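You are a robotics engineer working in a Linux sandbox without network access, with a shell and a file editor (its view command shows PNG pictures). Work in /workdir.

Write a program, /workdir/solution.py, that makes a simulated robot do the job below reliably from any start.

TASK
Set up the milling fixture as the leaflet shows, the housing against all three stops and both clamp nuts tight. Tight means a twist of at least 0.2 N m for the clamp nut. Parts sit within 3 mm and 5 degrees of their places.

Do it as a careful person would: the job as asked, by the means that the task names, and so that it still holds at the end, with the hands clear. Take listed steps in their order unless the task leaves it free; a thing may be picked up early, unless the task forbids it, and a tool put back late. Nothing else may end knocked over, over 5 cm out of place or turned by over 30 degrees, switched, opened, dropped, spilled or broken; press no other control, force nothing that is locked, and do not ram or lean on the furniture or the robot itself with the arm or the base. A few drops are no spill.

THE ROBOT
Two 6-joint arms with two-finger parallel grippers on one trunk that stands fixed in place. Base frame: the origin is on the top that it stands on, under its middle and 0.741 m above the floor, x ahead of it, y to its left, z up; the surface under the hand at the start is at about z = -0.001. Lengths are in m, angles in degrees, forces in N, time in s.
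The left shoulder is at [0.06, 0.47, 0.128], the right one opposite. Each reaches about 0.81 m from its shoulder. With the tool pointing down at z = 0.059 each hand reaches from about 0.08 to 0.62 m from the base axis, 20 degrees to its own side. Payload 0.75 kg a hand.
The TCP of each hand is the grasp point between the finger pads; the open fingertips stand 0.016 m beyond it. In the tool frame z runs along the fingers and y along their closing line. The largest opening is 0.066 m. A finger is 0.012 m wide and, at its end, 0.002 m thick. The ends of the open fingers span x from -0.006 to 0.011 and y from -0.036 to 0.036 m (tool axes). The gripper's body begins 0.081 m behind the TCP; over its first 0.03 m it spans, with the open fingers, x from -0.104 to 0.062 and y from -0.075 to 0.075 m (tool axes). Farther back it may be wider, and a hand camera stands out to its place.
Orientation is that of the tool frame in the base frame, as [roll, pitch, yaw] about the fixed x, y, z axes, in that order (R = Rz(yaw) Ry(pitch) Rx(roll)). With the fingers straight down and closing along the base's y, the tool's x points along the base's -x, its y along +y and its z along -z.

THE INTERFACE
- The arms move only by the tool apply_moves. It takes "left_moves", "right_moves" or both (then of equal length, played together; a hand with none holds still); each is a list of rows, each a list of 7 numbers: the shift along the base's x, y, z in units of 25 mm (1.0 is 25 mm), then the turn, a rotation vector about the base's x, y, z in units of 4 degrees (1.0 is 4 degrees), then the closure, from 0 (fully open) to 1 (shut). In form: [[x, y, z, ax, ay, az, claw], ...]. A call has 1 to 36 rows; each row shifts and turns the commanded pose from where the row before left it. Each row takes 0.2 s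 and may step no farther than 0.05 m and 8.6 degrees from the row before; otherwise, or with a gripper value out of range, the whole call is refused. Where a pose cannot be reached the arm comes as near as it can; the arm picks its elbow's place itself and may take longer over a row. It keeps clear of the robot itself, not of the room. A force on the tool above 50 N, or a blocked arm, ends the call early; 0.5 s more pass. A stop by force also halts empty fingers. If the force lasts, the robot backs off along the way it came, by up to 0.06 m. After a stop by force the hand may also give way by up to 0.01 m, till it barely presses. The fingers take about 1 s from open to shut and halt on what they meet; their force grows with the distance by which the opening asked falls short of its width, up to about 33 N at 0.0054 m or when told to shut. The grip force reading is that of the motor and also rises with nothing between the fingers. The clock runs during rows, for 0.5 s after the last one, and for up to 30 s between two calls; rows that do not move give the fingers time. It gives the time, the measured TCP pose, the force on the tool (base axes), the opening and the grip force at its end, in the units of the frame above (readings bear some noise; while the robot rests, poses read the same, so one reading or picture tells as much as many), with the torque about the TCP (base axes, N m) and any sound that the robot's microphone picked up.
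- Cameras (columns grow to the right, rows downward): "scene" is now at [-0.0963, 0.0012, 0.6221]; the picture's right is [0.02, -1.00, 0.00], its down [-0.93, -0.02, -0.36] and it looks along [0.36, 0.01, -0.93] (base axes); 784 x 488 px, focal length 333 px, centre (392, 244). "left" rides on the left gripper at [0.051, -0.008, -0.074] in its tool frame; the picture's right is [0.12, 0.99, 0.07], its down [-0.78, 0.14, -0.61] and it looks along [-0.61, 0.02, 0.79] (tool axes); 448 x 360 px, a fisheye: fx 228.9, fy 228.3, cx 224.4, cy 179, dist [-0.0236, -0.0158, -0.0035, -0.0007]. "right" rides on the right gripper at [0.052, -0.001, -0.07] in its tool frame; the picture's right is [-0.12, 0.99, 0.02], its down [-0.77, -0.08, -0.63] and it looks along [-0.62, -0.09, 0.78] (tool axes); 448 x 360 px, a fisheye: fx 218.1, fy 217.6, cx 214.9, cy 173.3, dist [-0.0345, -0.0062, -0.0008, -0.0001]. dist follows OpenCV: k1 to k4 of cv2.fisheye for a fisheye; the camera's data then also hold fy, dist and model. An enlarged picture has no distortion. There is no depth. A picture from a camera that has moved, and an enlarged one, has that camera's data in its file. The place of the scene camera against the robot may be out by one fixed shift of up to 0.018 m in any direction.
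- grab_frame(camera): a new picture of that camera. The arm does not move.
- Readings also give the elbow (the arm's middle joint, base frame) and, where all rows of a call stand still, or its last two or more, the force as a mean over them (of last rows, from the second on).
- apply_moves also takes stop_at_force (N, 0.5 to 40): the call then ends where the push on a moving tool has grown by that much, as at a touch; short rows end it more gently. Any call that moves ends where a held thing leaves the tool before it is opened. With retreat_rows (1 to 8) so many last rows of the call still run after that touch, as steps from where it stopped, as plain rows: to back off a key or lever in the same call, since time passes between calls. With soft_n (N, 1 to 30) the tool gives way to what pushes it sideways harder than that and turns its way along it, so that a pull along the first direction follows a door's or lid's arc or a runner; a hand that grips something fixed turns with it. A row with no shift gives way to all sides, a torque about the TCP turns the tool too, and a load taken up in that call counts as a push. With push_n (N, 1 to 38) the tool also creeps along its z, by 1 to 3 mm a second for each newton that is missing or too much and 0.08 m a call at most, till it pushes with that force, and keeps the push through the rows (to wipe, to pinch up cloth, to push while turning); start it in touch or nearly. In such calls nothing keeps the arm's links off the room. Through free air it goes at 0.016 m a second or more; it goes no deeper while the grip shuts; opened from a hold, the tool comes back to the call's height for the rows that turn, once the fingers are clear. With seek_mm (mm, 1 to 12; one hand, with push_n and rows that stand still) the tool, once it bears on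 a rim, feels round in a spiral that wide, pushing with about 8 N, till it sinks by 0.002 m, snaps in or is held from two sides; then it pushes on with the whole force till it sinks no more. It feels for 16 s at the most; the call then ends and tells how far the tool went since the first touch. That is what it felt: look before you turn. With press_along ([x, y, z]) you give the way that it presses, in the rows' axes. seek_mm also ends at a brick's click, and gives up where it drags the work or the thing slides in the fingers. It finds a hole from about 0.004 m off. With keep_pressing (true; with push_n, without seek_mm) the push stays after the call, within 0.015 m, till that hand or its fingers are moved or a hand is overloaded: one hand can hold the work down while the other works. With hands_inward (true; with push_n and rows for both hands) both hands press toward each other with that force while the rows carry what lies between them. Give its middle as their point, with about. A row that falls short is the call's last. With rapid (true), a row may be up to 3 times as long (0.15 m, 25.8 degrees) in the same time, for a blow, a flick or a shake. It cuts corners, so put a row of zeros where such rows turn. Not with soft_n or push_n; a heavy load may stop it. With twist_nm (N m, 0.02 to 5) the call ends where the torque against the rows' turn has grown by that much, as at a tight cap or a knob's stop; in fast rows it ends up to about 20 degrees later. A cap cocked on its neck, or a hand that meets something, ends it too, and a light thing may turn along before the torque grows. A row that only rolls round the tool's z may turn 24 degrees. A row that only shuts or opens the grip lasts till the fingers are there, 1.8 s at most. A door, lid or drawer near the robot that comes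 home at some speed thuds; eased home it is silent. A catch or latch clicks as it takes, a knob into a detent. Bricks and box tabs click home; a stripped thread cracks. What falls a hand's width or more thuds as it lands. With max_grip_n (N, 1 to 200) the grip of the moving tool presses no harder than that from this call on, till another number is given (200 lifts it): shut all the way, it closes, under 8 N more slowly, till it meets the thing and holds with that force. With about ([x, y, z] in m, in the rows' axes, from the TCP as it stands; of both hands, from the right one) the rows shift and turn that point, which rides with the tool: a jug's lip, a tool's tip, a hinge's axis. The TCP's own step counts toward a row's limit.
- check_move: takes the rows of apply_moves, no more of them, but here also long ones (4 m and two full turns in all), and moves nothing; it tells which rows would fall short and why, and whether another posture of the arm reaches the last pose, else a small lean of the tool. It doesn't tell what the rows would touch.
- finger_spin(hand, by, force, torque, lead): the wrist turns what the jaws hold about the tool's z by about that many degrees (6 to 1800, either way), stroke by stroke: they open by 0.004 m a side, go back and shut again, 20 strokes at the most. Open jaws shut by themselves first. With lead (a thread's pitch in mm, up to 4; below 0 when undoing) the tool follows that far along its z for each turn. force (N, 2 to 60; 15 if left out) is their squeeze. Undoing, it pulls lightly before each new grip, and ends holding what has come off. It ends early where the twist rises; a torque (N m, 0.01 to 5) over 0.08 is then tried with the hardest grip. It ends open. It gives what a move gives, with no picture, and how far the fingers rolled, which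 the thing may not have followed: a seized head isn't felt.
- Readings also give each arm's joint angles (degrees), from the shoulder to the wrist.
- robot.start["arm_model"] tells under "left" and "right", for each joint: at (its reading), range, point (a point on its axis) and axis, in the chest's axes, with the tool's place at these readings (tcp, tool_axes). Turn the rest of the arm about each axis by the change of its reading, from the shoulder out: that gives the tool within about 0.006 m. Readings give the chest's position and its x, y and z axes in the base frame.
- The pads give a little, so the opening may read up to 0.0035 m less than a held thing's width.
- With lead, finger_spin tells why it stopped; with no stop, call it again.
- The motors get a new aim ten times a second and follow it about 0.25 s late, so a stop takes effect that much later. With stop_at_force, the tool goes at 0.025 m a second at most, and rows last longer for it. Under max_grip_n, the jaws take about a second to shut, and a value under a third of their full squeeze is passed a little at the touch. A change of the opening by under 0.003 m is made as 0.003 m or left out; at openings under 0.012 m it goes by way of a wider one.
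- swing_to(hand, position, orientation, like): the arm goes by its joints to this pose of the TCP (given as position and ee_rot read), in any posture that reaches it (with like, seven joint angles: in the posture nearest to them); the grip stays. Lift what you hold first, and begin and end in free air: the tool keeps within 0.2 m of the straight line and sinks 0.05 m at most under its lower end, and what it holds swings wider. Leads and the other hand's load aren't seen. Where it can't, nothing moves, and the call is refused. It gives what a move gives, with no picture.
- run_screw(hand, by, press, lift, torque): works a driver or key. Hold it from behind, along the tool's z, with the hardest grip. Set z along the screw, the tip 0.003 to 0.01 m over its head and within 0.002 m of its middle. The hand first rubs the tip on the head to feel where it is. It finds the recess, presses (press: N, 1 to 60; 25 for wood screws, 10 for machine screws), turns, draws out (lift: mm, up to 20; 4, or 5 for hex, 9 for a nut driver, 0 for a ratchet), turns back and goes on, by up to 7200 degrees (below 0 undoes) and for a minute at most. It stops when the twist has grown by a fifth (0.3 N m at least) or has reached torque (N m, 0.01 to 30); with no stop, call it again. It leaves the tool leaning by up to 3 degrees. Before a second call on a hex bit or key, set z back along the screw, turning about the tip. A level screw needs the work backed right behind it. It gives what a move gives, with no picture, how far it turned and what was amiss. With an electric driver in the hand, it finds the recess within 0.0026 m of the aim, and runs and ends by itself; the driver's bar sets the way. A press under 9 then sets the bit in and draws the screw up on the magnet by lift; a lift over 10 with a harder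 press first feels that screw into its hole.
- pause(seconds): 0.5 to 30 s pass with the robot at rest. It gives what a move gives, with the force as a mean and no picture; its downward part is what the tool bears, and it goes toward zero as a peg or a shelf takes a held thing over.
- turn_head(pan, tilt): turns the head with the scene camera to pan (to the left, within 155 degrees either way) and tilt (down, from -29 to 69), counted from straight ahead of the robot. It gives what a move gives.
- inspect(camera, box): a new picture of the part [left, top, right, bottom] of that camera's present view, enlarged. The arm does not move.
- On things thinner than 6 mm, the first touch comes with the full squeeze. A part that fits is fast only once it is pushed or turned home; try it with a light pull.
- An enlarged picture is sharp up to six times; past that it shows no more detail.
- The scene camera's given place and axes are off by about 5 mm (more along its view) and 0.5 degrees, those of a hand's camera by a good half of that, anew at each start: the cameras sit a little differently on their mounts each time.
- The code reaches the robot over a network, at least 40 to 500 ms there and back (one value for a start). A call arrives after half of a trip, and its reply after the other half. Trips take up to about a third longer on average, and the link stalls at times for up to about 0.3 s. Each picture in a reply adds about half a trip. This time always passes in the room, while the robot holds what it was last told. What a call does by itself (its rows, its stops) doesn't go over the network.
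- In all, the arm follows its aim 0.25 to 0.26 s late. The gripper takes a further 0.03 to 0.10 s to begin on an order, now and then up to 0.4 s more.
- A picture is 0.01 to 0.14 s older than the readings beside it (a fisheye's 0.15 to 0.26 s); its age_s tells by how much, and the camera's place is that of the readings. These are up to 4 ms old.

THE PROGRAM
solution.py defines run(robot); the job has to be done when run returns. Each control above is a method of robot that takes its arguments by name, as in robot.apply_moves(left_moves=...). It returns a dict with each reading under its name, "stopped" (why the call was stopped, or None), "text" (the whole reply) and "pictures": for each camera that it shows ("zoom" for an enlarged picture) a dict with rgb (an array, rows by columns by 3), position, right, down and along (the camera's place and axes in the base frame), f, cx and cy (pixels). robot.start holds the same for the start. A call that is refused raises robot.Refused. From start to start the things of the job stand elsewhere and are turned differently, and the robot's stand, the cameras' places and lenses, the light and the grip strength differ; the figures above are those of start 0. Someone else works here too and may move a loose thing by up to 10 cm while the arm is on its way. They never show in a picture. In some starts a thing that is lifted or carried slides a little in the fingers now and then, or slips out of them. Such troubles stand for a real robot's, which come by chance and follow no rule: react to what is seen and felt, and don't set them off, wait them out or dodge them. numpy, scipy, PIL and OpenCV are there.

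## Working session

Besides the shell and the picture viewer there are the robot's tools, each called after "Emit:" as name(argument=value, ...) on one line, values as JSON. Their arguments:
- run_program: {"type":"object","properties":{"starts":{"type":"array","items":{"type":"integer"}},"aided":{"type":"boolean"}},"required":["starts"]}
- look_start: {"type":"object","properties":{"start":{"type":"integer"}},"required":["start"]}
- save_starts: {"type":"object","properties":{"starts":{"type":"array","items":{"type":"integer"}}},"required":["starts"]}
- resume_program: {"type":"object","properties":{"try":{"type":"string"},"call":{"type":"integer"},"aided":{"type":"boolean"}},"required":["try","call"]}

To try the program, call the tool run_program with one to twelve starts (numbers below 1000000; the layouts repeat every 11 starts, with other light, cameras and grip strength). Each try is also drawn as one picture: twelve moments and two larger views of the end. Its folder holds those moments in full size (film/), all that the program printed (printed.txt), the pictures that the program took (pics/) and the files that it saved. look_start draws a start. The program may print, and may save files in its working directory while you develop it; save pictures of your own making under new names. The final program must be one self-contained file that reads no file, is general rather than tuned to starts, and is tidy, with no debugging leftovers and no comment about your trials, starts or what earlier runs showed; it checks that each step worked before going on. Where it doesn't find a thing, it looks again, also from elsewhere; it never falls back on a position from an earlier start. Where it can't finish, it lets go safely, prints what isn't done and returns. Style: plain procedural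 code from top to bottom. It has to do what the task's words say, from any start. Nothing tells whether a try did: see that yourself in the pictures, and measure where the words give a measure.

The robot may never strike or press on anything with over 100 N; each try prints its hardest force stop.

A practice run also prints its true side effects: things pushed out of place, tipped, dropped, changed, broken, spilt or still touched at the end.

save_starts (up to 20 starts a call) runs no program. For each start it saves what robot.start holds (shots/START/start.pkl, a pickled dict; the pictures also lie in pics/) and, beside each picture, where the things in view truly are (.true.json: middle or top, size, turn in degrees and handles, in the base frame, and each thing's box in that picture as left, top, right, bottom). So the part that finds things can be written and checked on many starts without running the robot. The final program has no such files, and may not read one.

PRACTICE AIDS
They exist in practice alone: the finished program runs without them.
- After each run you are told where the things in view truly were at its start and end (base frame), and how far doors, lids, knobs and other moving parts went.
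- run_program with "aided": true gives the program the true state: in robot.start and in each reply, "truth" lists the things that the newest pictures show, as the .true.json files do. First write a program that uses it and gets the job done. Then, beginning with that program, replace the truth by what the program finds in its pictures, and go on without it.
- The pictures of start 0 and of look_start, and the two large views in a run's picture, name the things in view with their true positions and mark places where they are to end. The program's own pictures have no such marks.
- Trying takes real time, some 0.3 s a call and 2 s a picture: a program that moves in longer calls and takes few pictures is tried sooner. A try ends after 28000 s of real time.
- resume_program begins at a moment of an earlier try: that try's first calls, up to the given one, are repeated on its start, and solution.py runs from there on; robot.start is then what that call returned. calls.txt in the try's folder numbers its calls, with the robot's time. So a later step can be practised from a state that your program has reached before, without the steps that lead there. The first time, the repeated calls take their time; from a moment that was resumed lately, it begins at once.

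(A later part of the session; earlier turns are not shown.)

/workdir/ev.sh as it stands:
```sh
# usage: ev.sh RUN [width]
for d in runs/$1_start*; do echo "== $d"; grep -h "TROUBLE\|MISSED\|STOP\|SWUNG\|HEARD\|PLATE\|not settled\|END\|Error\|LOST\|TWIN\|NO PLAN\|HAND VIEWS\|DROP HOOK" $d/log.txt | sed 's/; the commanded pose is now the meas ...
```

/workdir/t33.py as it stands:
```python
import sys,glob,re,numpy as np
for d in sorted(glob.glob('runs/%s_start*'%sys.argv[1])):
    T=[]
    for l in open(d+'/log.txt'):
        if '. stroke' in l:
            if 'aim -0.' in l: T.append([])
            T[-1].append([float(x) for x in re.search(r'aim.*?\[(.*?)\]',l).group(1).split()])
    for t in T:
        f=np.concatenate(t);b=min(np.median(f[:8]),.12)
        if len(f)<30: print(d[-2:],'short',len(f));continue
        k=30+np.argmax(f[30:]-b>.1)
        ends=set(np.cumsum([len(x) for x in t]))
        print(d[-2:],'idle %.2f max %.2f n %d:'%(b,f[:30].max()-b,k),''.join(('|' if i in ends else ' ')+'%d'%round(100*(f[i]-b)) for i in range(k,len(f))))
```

```bash
cd /workdir && bash ev.sh 033 2>&1 | cut -c1-220 | head -150
```

```text
== runs/033_start25
[128 170s] STOP left row 5: the held thing left the tool [ 0.1 0.5 -1.9]
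[129 171s] TROUBLE rest pad [(True, 0.0), (False, 66.10000000000001)]
[213 309s] not settled 9 [ 0.54 2.01 -1.28] [ 1.6 -6.7 0.2]
[359 489s] STOP right row 5: the held thing left the tool [1.7 1.9 0.9]
[359 489s] TROUBLE housing [(False, 29.2), (True, 0.0)]
[537 711s] TROUBLE strap [(False, 29.2), (False, 37.400000000000006)]
[621 846s] MISSED 1 10.50
[627 854s] not settled 2 [-0.71 -2.52 -6.37] [-0.1 -0.4 15.1]
[628 855s] MISSED 2 20.98
[1059 1534s] END real 2207.74 open 0 strap 0.66 [0. 0.7 0.3] housing 0.67 [-0.4 0.4 0. ] strap 0.69 [ 0.5 -0.3 -0.8]
[1063 1542s] END gaps 1063 -0.31(0.6)[ 0.6 -0.3] -0.37(0.6)[ 0.4 -0.3] 0.21(0.7)[-0.5 -0.8] H [-0.8 0.5 0. ] 0.62 0.80
== runs/033_start26
[92 113s] HEARD : thud
[92 113s] STOP left row 4: the held thing left the tool [ 0.3 -0.7 1.3]
[92 113s] TROUBLE rest pad [(True, 0.0), (False, 66.0)]
[952 1245s] END real 1804.28 open 0 strap 0.63 [0.4 0.3 0.6] strap 0.67 [0.3 0.2 0.6] housing 0.70 [-0.5 -0. 0. ]
[955 1252s] END gaps 955 -0.04(0.6)[ 0.1 -0.4] 0.24(0.6)[ 0.5 -0.3] 0.05(0.7)[-0.6 -0.2] H [-1. 0. -0.1] 0.63 0.83
== runs/033_start27
[136 161s] MISSED 1 12.53
[326 381s] MISSED 1 6.06
[328 384s] . held 0.25 0.37 [-0.18 -0.01 3.54 0. -0.04 0. ] swung 0.71 [ 1.44 -0.02 -1.02 -0.02 -6.9 -0.07] SWUNG
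[931 1187s] END real 1768.41 open 0 strap 0.65 [0.6 0.2 0.5] strap 0.69 [0.5 0.1 0. ] housing 0.70 [-1.1 0.2 0.1]
[936 1196s] END gaps 936 -0.76(0.5)[ 0.3 -0.1] -0.07(0.6)[0.9 0. ] -1.63(0.5)[ 0.8 -0.2] H [-1.1 0.9 -0.5] 0.61 0.82
== runs/033_start28
[356 375s] MISSED 1 13.57
[471 492s] MISSED 1 10.99
[751 848s] . held 0.40 0.47 [-0.01 -0.04 2.94 -0. -0.02 -0. ] swung 0.64 [ 2.26 -0.1 -0.16 -0.01 0.09 -0. ] SWUNG
[869 1053s] END real 1678.81 open 0 strap 0.67 [-0.1 0.1 0.1] strap 0.69 [-0.1 -0.1 -0.2] housing 0.68 [-0.3 0.5 -0.1]
[872 1059s] END gaps 872 -0.89(0.5)[ 0.3 -0.5] -0.35(0.6)[ 0.2 -0.6] 0.18(0.7)[-0.5 -0.6] H [-0.6 0.6 -0.5] 0.65 0.79
== runs/033_start29
[200 257s] STOP left row 5: the held thing left the tool [ 0. -0.3 0.7]
[200 257s] TROUBLE stop pin [(True, 0.0), (False, 66.0)]
[211 262s] LOST stop pin [161.05 289.83 14.07]
[438 616s] MISSED 1 12.09
[525 719s] MISSED 1 9.87
[533 729s] MISSED 2 9.97
[1003 1451s] END real 2066.33 open 0 strap 0.70 [0.4 0.4 0.2] strap 0.69 [-0. 0.6 0. ] housing 0.68 [-0.5 0.3 0.2]
[1008 1460s] END gaps 1008 -0.07(0.6)[ 0.1 -0.4] -0.56(0.5)[-0. -0.6] -0.04(0.7)[-0.5 -0.3] H [-1.1 0.3 0.2] 0.65 0.78
== runs/033_start30
[384 435s] not settled 9 [-0.3 -0.65 1.05] [ 2.1 7.2 -1.7]
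[455 517s] MISSED 1 14.08
[816 968s] TROUBLE nut [(False, 40.099999999999994), (False, 44.0)]
[996 1251s] END real 1884.10 open 0 strap 0.69 [-0.1 -0.4 0.4] strap 0.64 [0.4 0.2 0.8] housing 0.69 [-0.9 -0.3 0.6]
[1000 1260s] END gaps 1000 0.75(0.5)[ 0.6 -1.2] 0.19(0.6)[ 0.3 -1. ] 0.30(0.7)[-0.3 -0.9] H [-0.7 -1. 0.6] 0.61 0.72
== runs/033_start31
[178 203s] MISSED 1 11.53
[214 247s] . held 0.62 0.62 [ 0.01 -0.01 -0.12 0. -0.03 -0. ] swung 0.74 [ 1.69 -0.01 -2.02 0.01 -3.05 -0. ] SWUNG
[300 329s] not settled 9 [ 0.06 -0.95 0.56] [ 0.7 -5.6 -1.5]
[923 1123s] END real 1738.42 open 0 strap 0.59 [0.2 0.3 0.5] strap 0.63 [ 0.3 0.3 -0.1] housing 0.72 [-0.7 -0. 0. ]
[928 1132s] END gaps 928 -0.12(0.5)[ 0.6 -0.6] -0.23(0.5)[ 0.6 -0.7] -0.09(0.7)[-0.6 -0.3] H [-1.1 -0. 0.1] 0.59 0.76
== runs/033_start32
[398 478s] MISSED 1 13.89
[437 528s] MISSED 1 14.54
[950 1301s] END real 1900.34 open 0 strap 0.64 [0.5 0.1 0.2] strap 0.67 [ 0.8 -0. 0.3] housing 0.66 [-0.1 0. 0.2]
[953 1309s] END gaps 953 0.38(0.6)[ 0.5 -0.5] -0.09(0.6)[ 0.5 -0.4] 0.23(0.7)[-0.3 -0.9] H [-0.7 -0.1 0.4] 0.68 0.84
== runs/033_start33
[363 429s] MISSED 1 12.22
[427 507s] . held 0.55 0.55 [-0.16 -0.03 0.65 0.02 0.07 -0.05] swung 0.78 [-0.65 -0.07 1.53 0.03 5.28 -0.12] SWUNG
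[440 519s] not settled 9 [-0.85 0.55 0.15] [ 0.2 -2.1 -2.9]
[937 1245s] END real 1846.14 open 0 strap 0.68 [0.4 0.2 0.7] strap 0.68 [ 0.5 -0.6 1.1] housing 0.70 [-0.7 -0.1 0.3]
[940 1252s] END gaps 940 -0.64(0.5)[ 0.8 -0.2] -0.31(0.5)[ 0.5 -0.3] -2.05(0.4)[ 0.9 -0.3] H [-1.5 0.7 -0.4] 0.56 0.77
== runs/033_start34
[423 484s] STOP right row 3: the held thing left the tool [-0.7 -1. -1.6]
[423 484s] TROUBLE setting block [(False, 30.099999999999998), (True, 14.8)]
[618 750s] STOP left row 4: the held thing left the tool [-0.4 0.5 -2.8]
[618 750s] TROUBLE nut [(True, 0.0), (False, 38.4)]
[707 838s] TROUBLE nut [(False, 43.0), (False, 38.4)]
[1092 1427s] END real 2039.09 open 0 strap 0.61 [0.4 0.2 0.8] strap 0.66 [ 0.5 -0.3 0.7] housing 0.67 [-0.6 -0.1 0. ]
[1096 1436s] END gaps 1096 -0.90(0.6)[ 1. -0.2] -0.19(0.5)[ 0.6 -0.4] -0.69(0.7)[-0.4 -0.5] H [-1.3 0.8 -0.7] 0.55 0.81
== runs/033_start35
[168 197s] MISSED 1 12.09
[864 1124s] END real 1705.35 open 0 strap 0.66 [0.2 0.2 0.4] strap 0.62 [0.7 0.4 0.1] housing 0.70 [-0.8 0.4 -0.1]
[869 1134s] END gaps 869 -0.57(0.6)[ 0.4 -0.5] -0.42(0.4)[-0.2 -0.6] -1.37(0.4)[ 0.6 -0.4] H [-1.2 0.4 -0.2] 0.66 0.84
```

```bash
cd /workdir && python3 t33.py 033 2>&1 | cut -c1-200 | head -60; ls runs | tail -15
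```

```text
25 idle 0.04 max 0.04 n 45:  26 38 26 34|24
25 idle 0.07 max 0.02 n 42: |15 23 24 32 32 19 19 33
26 idle 0.05 max 0.06 n 35: |27 47 40 53|32
26 idle 0.05 max 0.08 n 35: |33 51 39 53 29
27 idle 0.07 max 0.04 n 43:  38 60 55
27 idle 0.07 max 0.04 n 43:  36 53 62
28 idle 0.08 max 0.04 n 45:  30 36 16 30 39 18 34
28 idle 0.07 max 0.05 n 44:  16 25 23 40 28 33
29 idle 0.04 max 0.05 n 46:  14 26 12 15 29 10|32 7 22 15 13 30
29 idle 0.05 max 0.05 n 43:  14 18 30 13 23 20 17 28 15 21 28
30 idle 0.08 max 0.03 n 43:  13 28 39 22 36 29
30 idle 0.08 max 0.04 n 43:  15 20 34 38 34 28 38
31 idle 0.07 max 0.07 n 38:  36 34 24 38 53
31 idle 0.08 max 0.04 n 38:  27 37 43 40 33
32 idle 0.08 max 0.02 n 53:  12 24 38 27 42 20
32 idle 0.06 max 0.07 n 51:  22 38 39 29 17 38
33 idle 0.04 max 0.07 n 46:  55 47
33 idle 0.07 max 0.04 n 48:  26|46 57
34 idle 0.07 max 0.06 n 43:  20 37 7 28 33|26 20 24
34 idle 0.05 max 0.06 n 45:  21 26 30 15 21 36
35 idle 0.08 max 0.04 n 37:  18 40 52 40 56 36
35 idle 0.04 max 0.06 n 37:  21 36 54 48
032_start15
032_start2
032_start3
032_start5
033_start25
033_start26
033_start27
033_start28
033_start29
033_start30
033_start31
033_start32
033_start33
033_start34
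033_start35
```

```bash
cd /workdir && ls runs/033_start31 | head -30; ls runs/033_start31/film; cat runs/033_start31/printed.txt | tail -20; tail -8 runs/033_start31/calls.txt | cut -c1-300
```

```text
calls.pkl
calls.txt
ck111.pkl
ck150.pkl
ck195.pkl
ck234.pkl
ck268.pkl
ck311.pkl
ck352.pkl
ck391.pkl
ck428.pkl
ck469.pkl
ck507.pkl
ck549.pkl
ck559.pkl
ck567.pkl
ck577.pkl
ck716.pkl
ck77.pkl
ck771.pkl
film
film.png
log.txt
pics
printed.txt
solution.py
tones.pkl
views
00_0s.png
01_36s.png
02_78s.png
03_137s.png
04_198s.png
05_276s.png
06_377s.png
07_525s.png
08_681s.png
09_841s.png
10_989s.png
11_1140s.png
922 1122.8 s apply_moves
923 1122.9 s inspect
924 1130.4 s apply_moves
925 1131.3 s apply_moves
926 1132.1 s apply_moves
927 1132.2 s inspect
928 1132.5 s inspect
929 1139.9 s apply_moves
```

View /workdir/runs/033_start31/film.png

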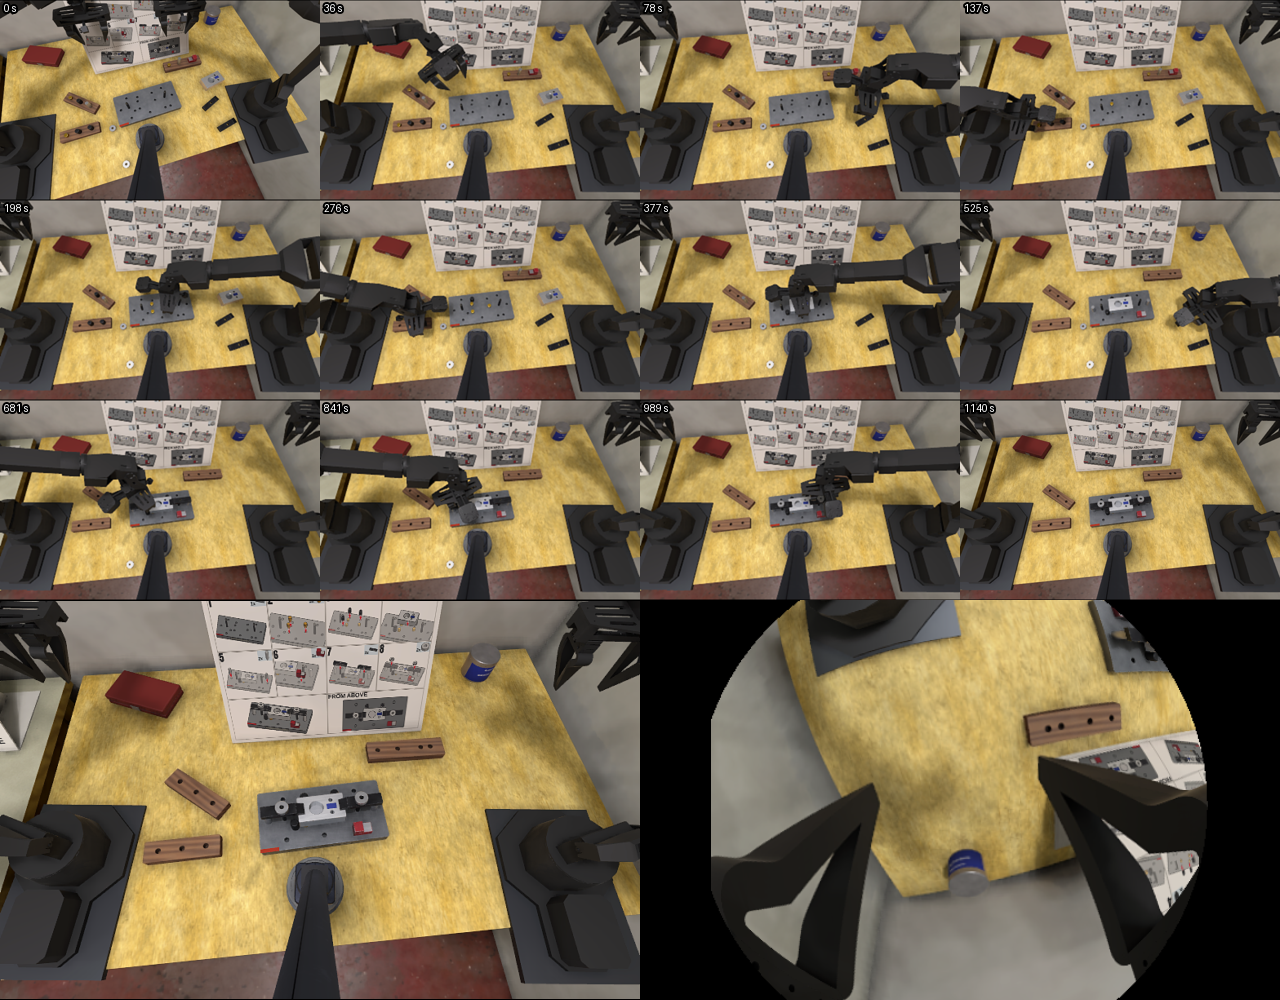

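```bash
cd /workdir && for s in 25 26 27 28 29 30 31 32 33 34 35; do ls runs/033_start$s/pics | grep -v json | tail -6 | tr '\n' ' '; echo; done; wc -l solution.py src/*.py
```

```text
983_zoom.png 988_zoom.png 994_zoom.png 995_zoom.png 997_zoom.png 998_zoom.png 
896_zoom.png 897_zoom.png 899_zoom.png 900_zoom.png 920_zoom.png 921_zoom.png 
872_zoom.png 893_zoom.png 894_zoom.png 989_zoom.png 994_zoom.png 995_zoom.png 
808_zoom.png 824_zoom.png 825_zoom.png 926_zoom.png 929_zoom.png 930_zoom.png 
938_zoom.png 939_zoom.png 941_zoom.png 942_zoom.png 958_zoom.png 959_zoom.png 
932_zoom.png 933_zoom.png 935_zoom.png 936_zoom.png 953_zoom.png 954_zoom.png 
870_zoom.png 889_zoom.png 890_zoom.png 980_zoom.png 984_zoom.png 985_zoom.png 
879_zoom.png 880_zoom.png 882_zoom.png 883_zoom.png 897_zoom.png 898_zoom.png 
865_zoom.png 867_zoom.png 868_zoom.png 886_zoom.png 887_zoom.png 998_zoom.png 
967_zoom.png 969_zoom.png 976_zoom.png 981_zoom.png 983_zoom.png 995_zoom.png 
817_zoom.png 834_zoom.png 835_zoom.png 922_zoom.png 926_zoom.png 927_zoom.png 
  2036 solution.py
    72 src/a_base.py
   148 src/b_shapes.py
   214 src/c_arm.py
   146 src/d_cam.py
    91 src/dbg.py
   143 src/e_match.py
   102 src/f_world.py
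    81 src/g_calib.py
   264 src/h_survey.py
   225 src/i_plan.py
   108 src/j_look.py
   188 src/k_handle.py
    67 src/l_nut.py
   161 src/z_main.py
  4046 total
```

```bash
cd /workdir && cat src/z_main.py
```

```text
# ---------------------------------------------------------------- the job

def measure_robot(job, pan, tilt):
    """Find the plate from the head and measure both arms against it. Tells whether that worked."""
    job["robot"].turn_head(pan=pan, tilt=tilt)
    job["lens"] = job["robot"].grab_frame(camera="scene")["pictures"]["scene"]
    job["camera"] = given_camera(job["lens"])
    view = scene_view(job, box_corners((20, -290, 14), (380, 290, 14)) + [0, 8 * pan, 0])
    seen = sight_plate(view, pose((200, 8 * pan, 14), rot_z(-90)), 1, (290, 180), 180)
    if not seen:
        return False
    job["first plate"], job["sight"] = view["pose"] @ inv(seen[0]), (seen[0], sight_weight(seen[1]))
    for arm in job["arms"]:
        arm["sights"] = []
    job.pop("fit", None)
    misfit = adjust(job)
    job["grey"] = plate_grey(job, dict(view, pose=job["camera"]))
    job["arms"][1]["wall"] = find_wall(job)
    find_leaflet(job)
    for arm in job["arms"]:
        for sight in CALIBRATION_VIEWS:
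            look_at_plate(job, arm, *sight)
            if len(arm["sights"]) == 1 or sight is CALIBRATION_VIEWS[-1]:
                misfit = adjust(job)
        park(job, arm)
    return misfit < 2 and all(len(arm["sights"]) >= 5 for arm in job["arms"])


def get_ready(job):
    """Measure the robot and find the parts. Tells whether the work can begin."""
    for arm in job["arms"]:
        move(arm, [shifted(tool_pose(arm), UP * 20), parking_pose(arm)], rest=2)
        look_at_fingers(arm)
    if not any(measure_robot(job, pan, tilt) for pan, tilt in ((0, 66), (0, 63), (12, 66), (-12, 66))):
        return False
    find_leaflet(job)
    survey(job, table_views(job))
    if lacking(job):
        log("HAND VIEWS at first", lacking(job))  #DBG
        survey(job, hand_table_views(job))
    note_racks(job)
    return True


def next_part(job, kind, seat):
    """The part that is on its way to a seat, or else of the loose ones of its kind the one toward the seat's side."""
    loose = [thing for thing in job["things"] if thing["kind"] == kind and not thing["done"]]
    begun = [arm["held"] for arm in job["arms"] if arm["held"]] or [thing for thing in loose if thing["meant for"] == seat]
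    rank = sorted(step[1] for step in open_steps(job) if step[0] == kind).index(seat)
    loose = begun or sorted(loose, key=lambda thing: -thing["pose"][1, 3])[:rank + 1]
    return loose[-1] if loose else None


def look_round(job, step):
    """See anew where the plate and the loose parts are: from the head and, if the step's part is lacking, from the hands."""
    for arm in job["arms"]:
        park(job, arm)
    find_plate(job)
    if any(arm["held"] for arm in job["arms"]):
        return
    views = table_views(job)
    for thing in job["things"]:
        around = [body for body in bodies(job, thing, racks=False) if body[0] is not MAST]
        if not thing["done"] and (thing["meant for"] == step[1] or seen_at(job, views, thing["kind"], thing["pose"], around)[0] < .3):
            log("LOST", thing["kind"], thing["pose"][:3, 3])  #DBG
            forget(job, thing)
    survey(job, views, step)
    if step[0] in lacking(job):
        log("HAND VIEWS")  #DBG
        survey(job, hand_table_views(job), step)


def sits_right(job, thing, seat):
    off = inv(seat_pose(job, seat)) @ thing["pose"]
    turn = 0 if SHAPES[thing["kind"]]["round"] else heading(off[:, 0])
    if not near_seat(job, thing, seat):
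        return False
    log("placed", thing["kind"], off[:3, 3], turn)  #DBG
    if thing["kind"] == "housing":
        gaps = apply(off, HOLES[3:6]) - HOLES[3:6]
        return max(-gaps[0, 1], -gaps[1, 1], gaps[2, 0]) < .3 + .15 * job["presses"] and norm(off[:2, 3]) < 3
    return thing["kind"] == "nut" or norm(off[:3, 3]) < 2.5 and abs(turn) < 3


def advance(job, thing, seat):
    """Carry a part to its seat or to a stopover, unless it sits right already. Tells whether that went as planned."""
    thing["meant for"] = seat
    carry = plan_carry(job, thing, seat)
    if not carry:
        if thing["examined"] and not any(arm["held"] for arm in job["arms"]) and not near_seat(job, thing, seat):
            nudge(job, thing)
        return False
    arm = carry["arm"]
    make_way(job, arm)
    if not (arm["held"] or approach(job, thing, carry) and (sits_right(job, thing, seat) or take_hold(job, thing, carry))):
        job["failed"].append(carry["from"]["pose"] @ carry["grip"])
        return False
    if arm["held"] and not put_down(job, thing, carry):
        job["failed"] += [carry["to"]["pose"] @ carry["grip"]] * int(holding(arm))
        return False
    if sits_right(job, thing, seat):
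        thing["seat"] = seat
        thing["done"] = thing["kind"] != "nut" or tighten(job, thing, carry)
    return True


def recover(job, step, stuck):
    """After a mishap: note a part that has left the fingers, put one back that won't go in, and look round."""
    for arm in job["arms"]:
        if arm["held"] and not holding(arm):
            arm["held"]["pose"] = tool_pose(arm)
            forget(job, arm["held"])
            arm["held"], arm["claw"], job["checked"] = None, 0.0, False
        elif arm["held"] and stuck:
            put_back(job, arm)
    look_round(job, step)


def work(job):
    """Take the leaflet's steps in their order. Before a nut goes on, the parts that it will clamp are checked again."""
    tries = dict.fromkeys(STEPS, 0)
    while open_steps(job) and max(tries.values()) < 12:
        step = kind, seat = open_steps(job)[0]
        held = any(arm["held"] for arm in job["arms"])
        if kind == "nut" and not job["checked"] and not held:
            job["checked"] = True
            clamped = [nut[0] for nut in job["twists"]]
            for thing in job["things"]:
                if thing["kind"] == "housing" and not clamped or thing["kind"] == "strap" and thing["seat"][0] not in clamped:
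                    thing["done"] = False
            continue
        checkpoint(job)  #DBG
        tries[step] += 1
        thing = next_part(job, kind, seat)
        if not (thing and advance(job, thing, seat)):
            log("TROUBLE", kind, [(bool(arm["held"]), arm["width"]) for arm in job["arms"]])  #DBG
            tries[step] += 3 * (not thing)
            recover(job, step, held)


def run(robot):
    robot = Spy(robot)  #DBG
    job = {"robot": robot, "things": [], "racks": [], "failed": [], "last seen": {}, "first tones": {}, "twists": {},
           "presses": 0, "checked": False}
    if restore(job): work(job); return finish(job)  #DBG
    job["arms"] = [make_arm(robot, side) for side in ("left", "right")]
    if get_ready(job):
        work(job)
        finish(job)
    else:
        print("Not done: the fixture's plate could not be found and measured.")


def finish(job):
    for arm in job["arms"]:
        if arm["held"]:
            put_back(job, arm)
        park(job, arm)
    for kind, seat in open_steps(job):
        print(f"Not done: the {kind} at ({seat[0]:.0f}, {seat[1]:.0f}) mm on the plate.")
    final_report(job); gap_report(job)  #DBG
```

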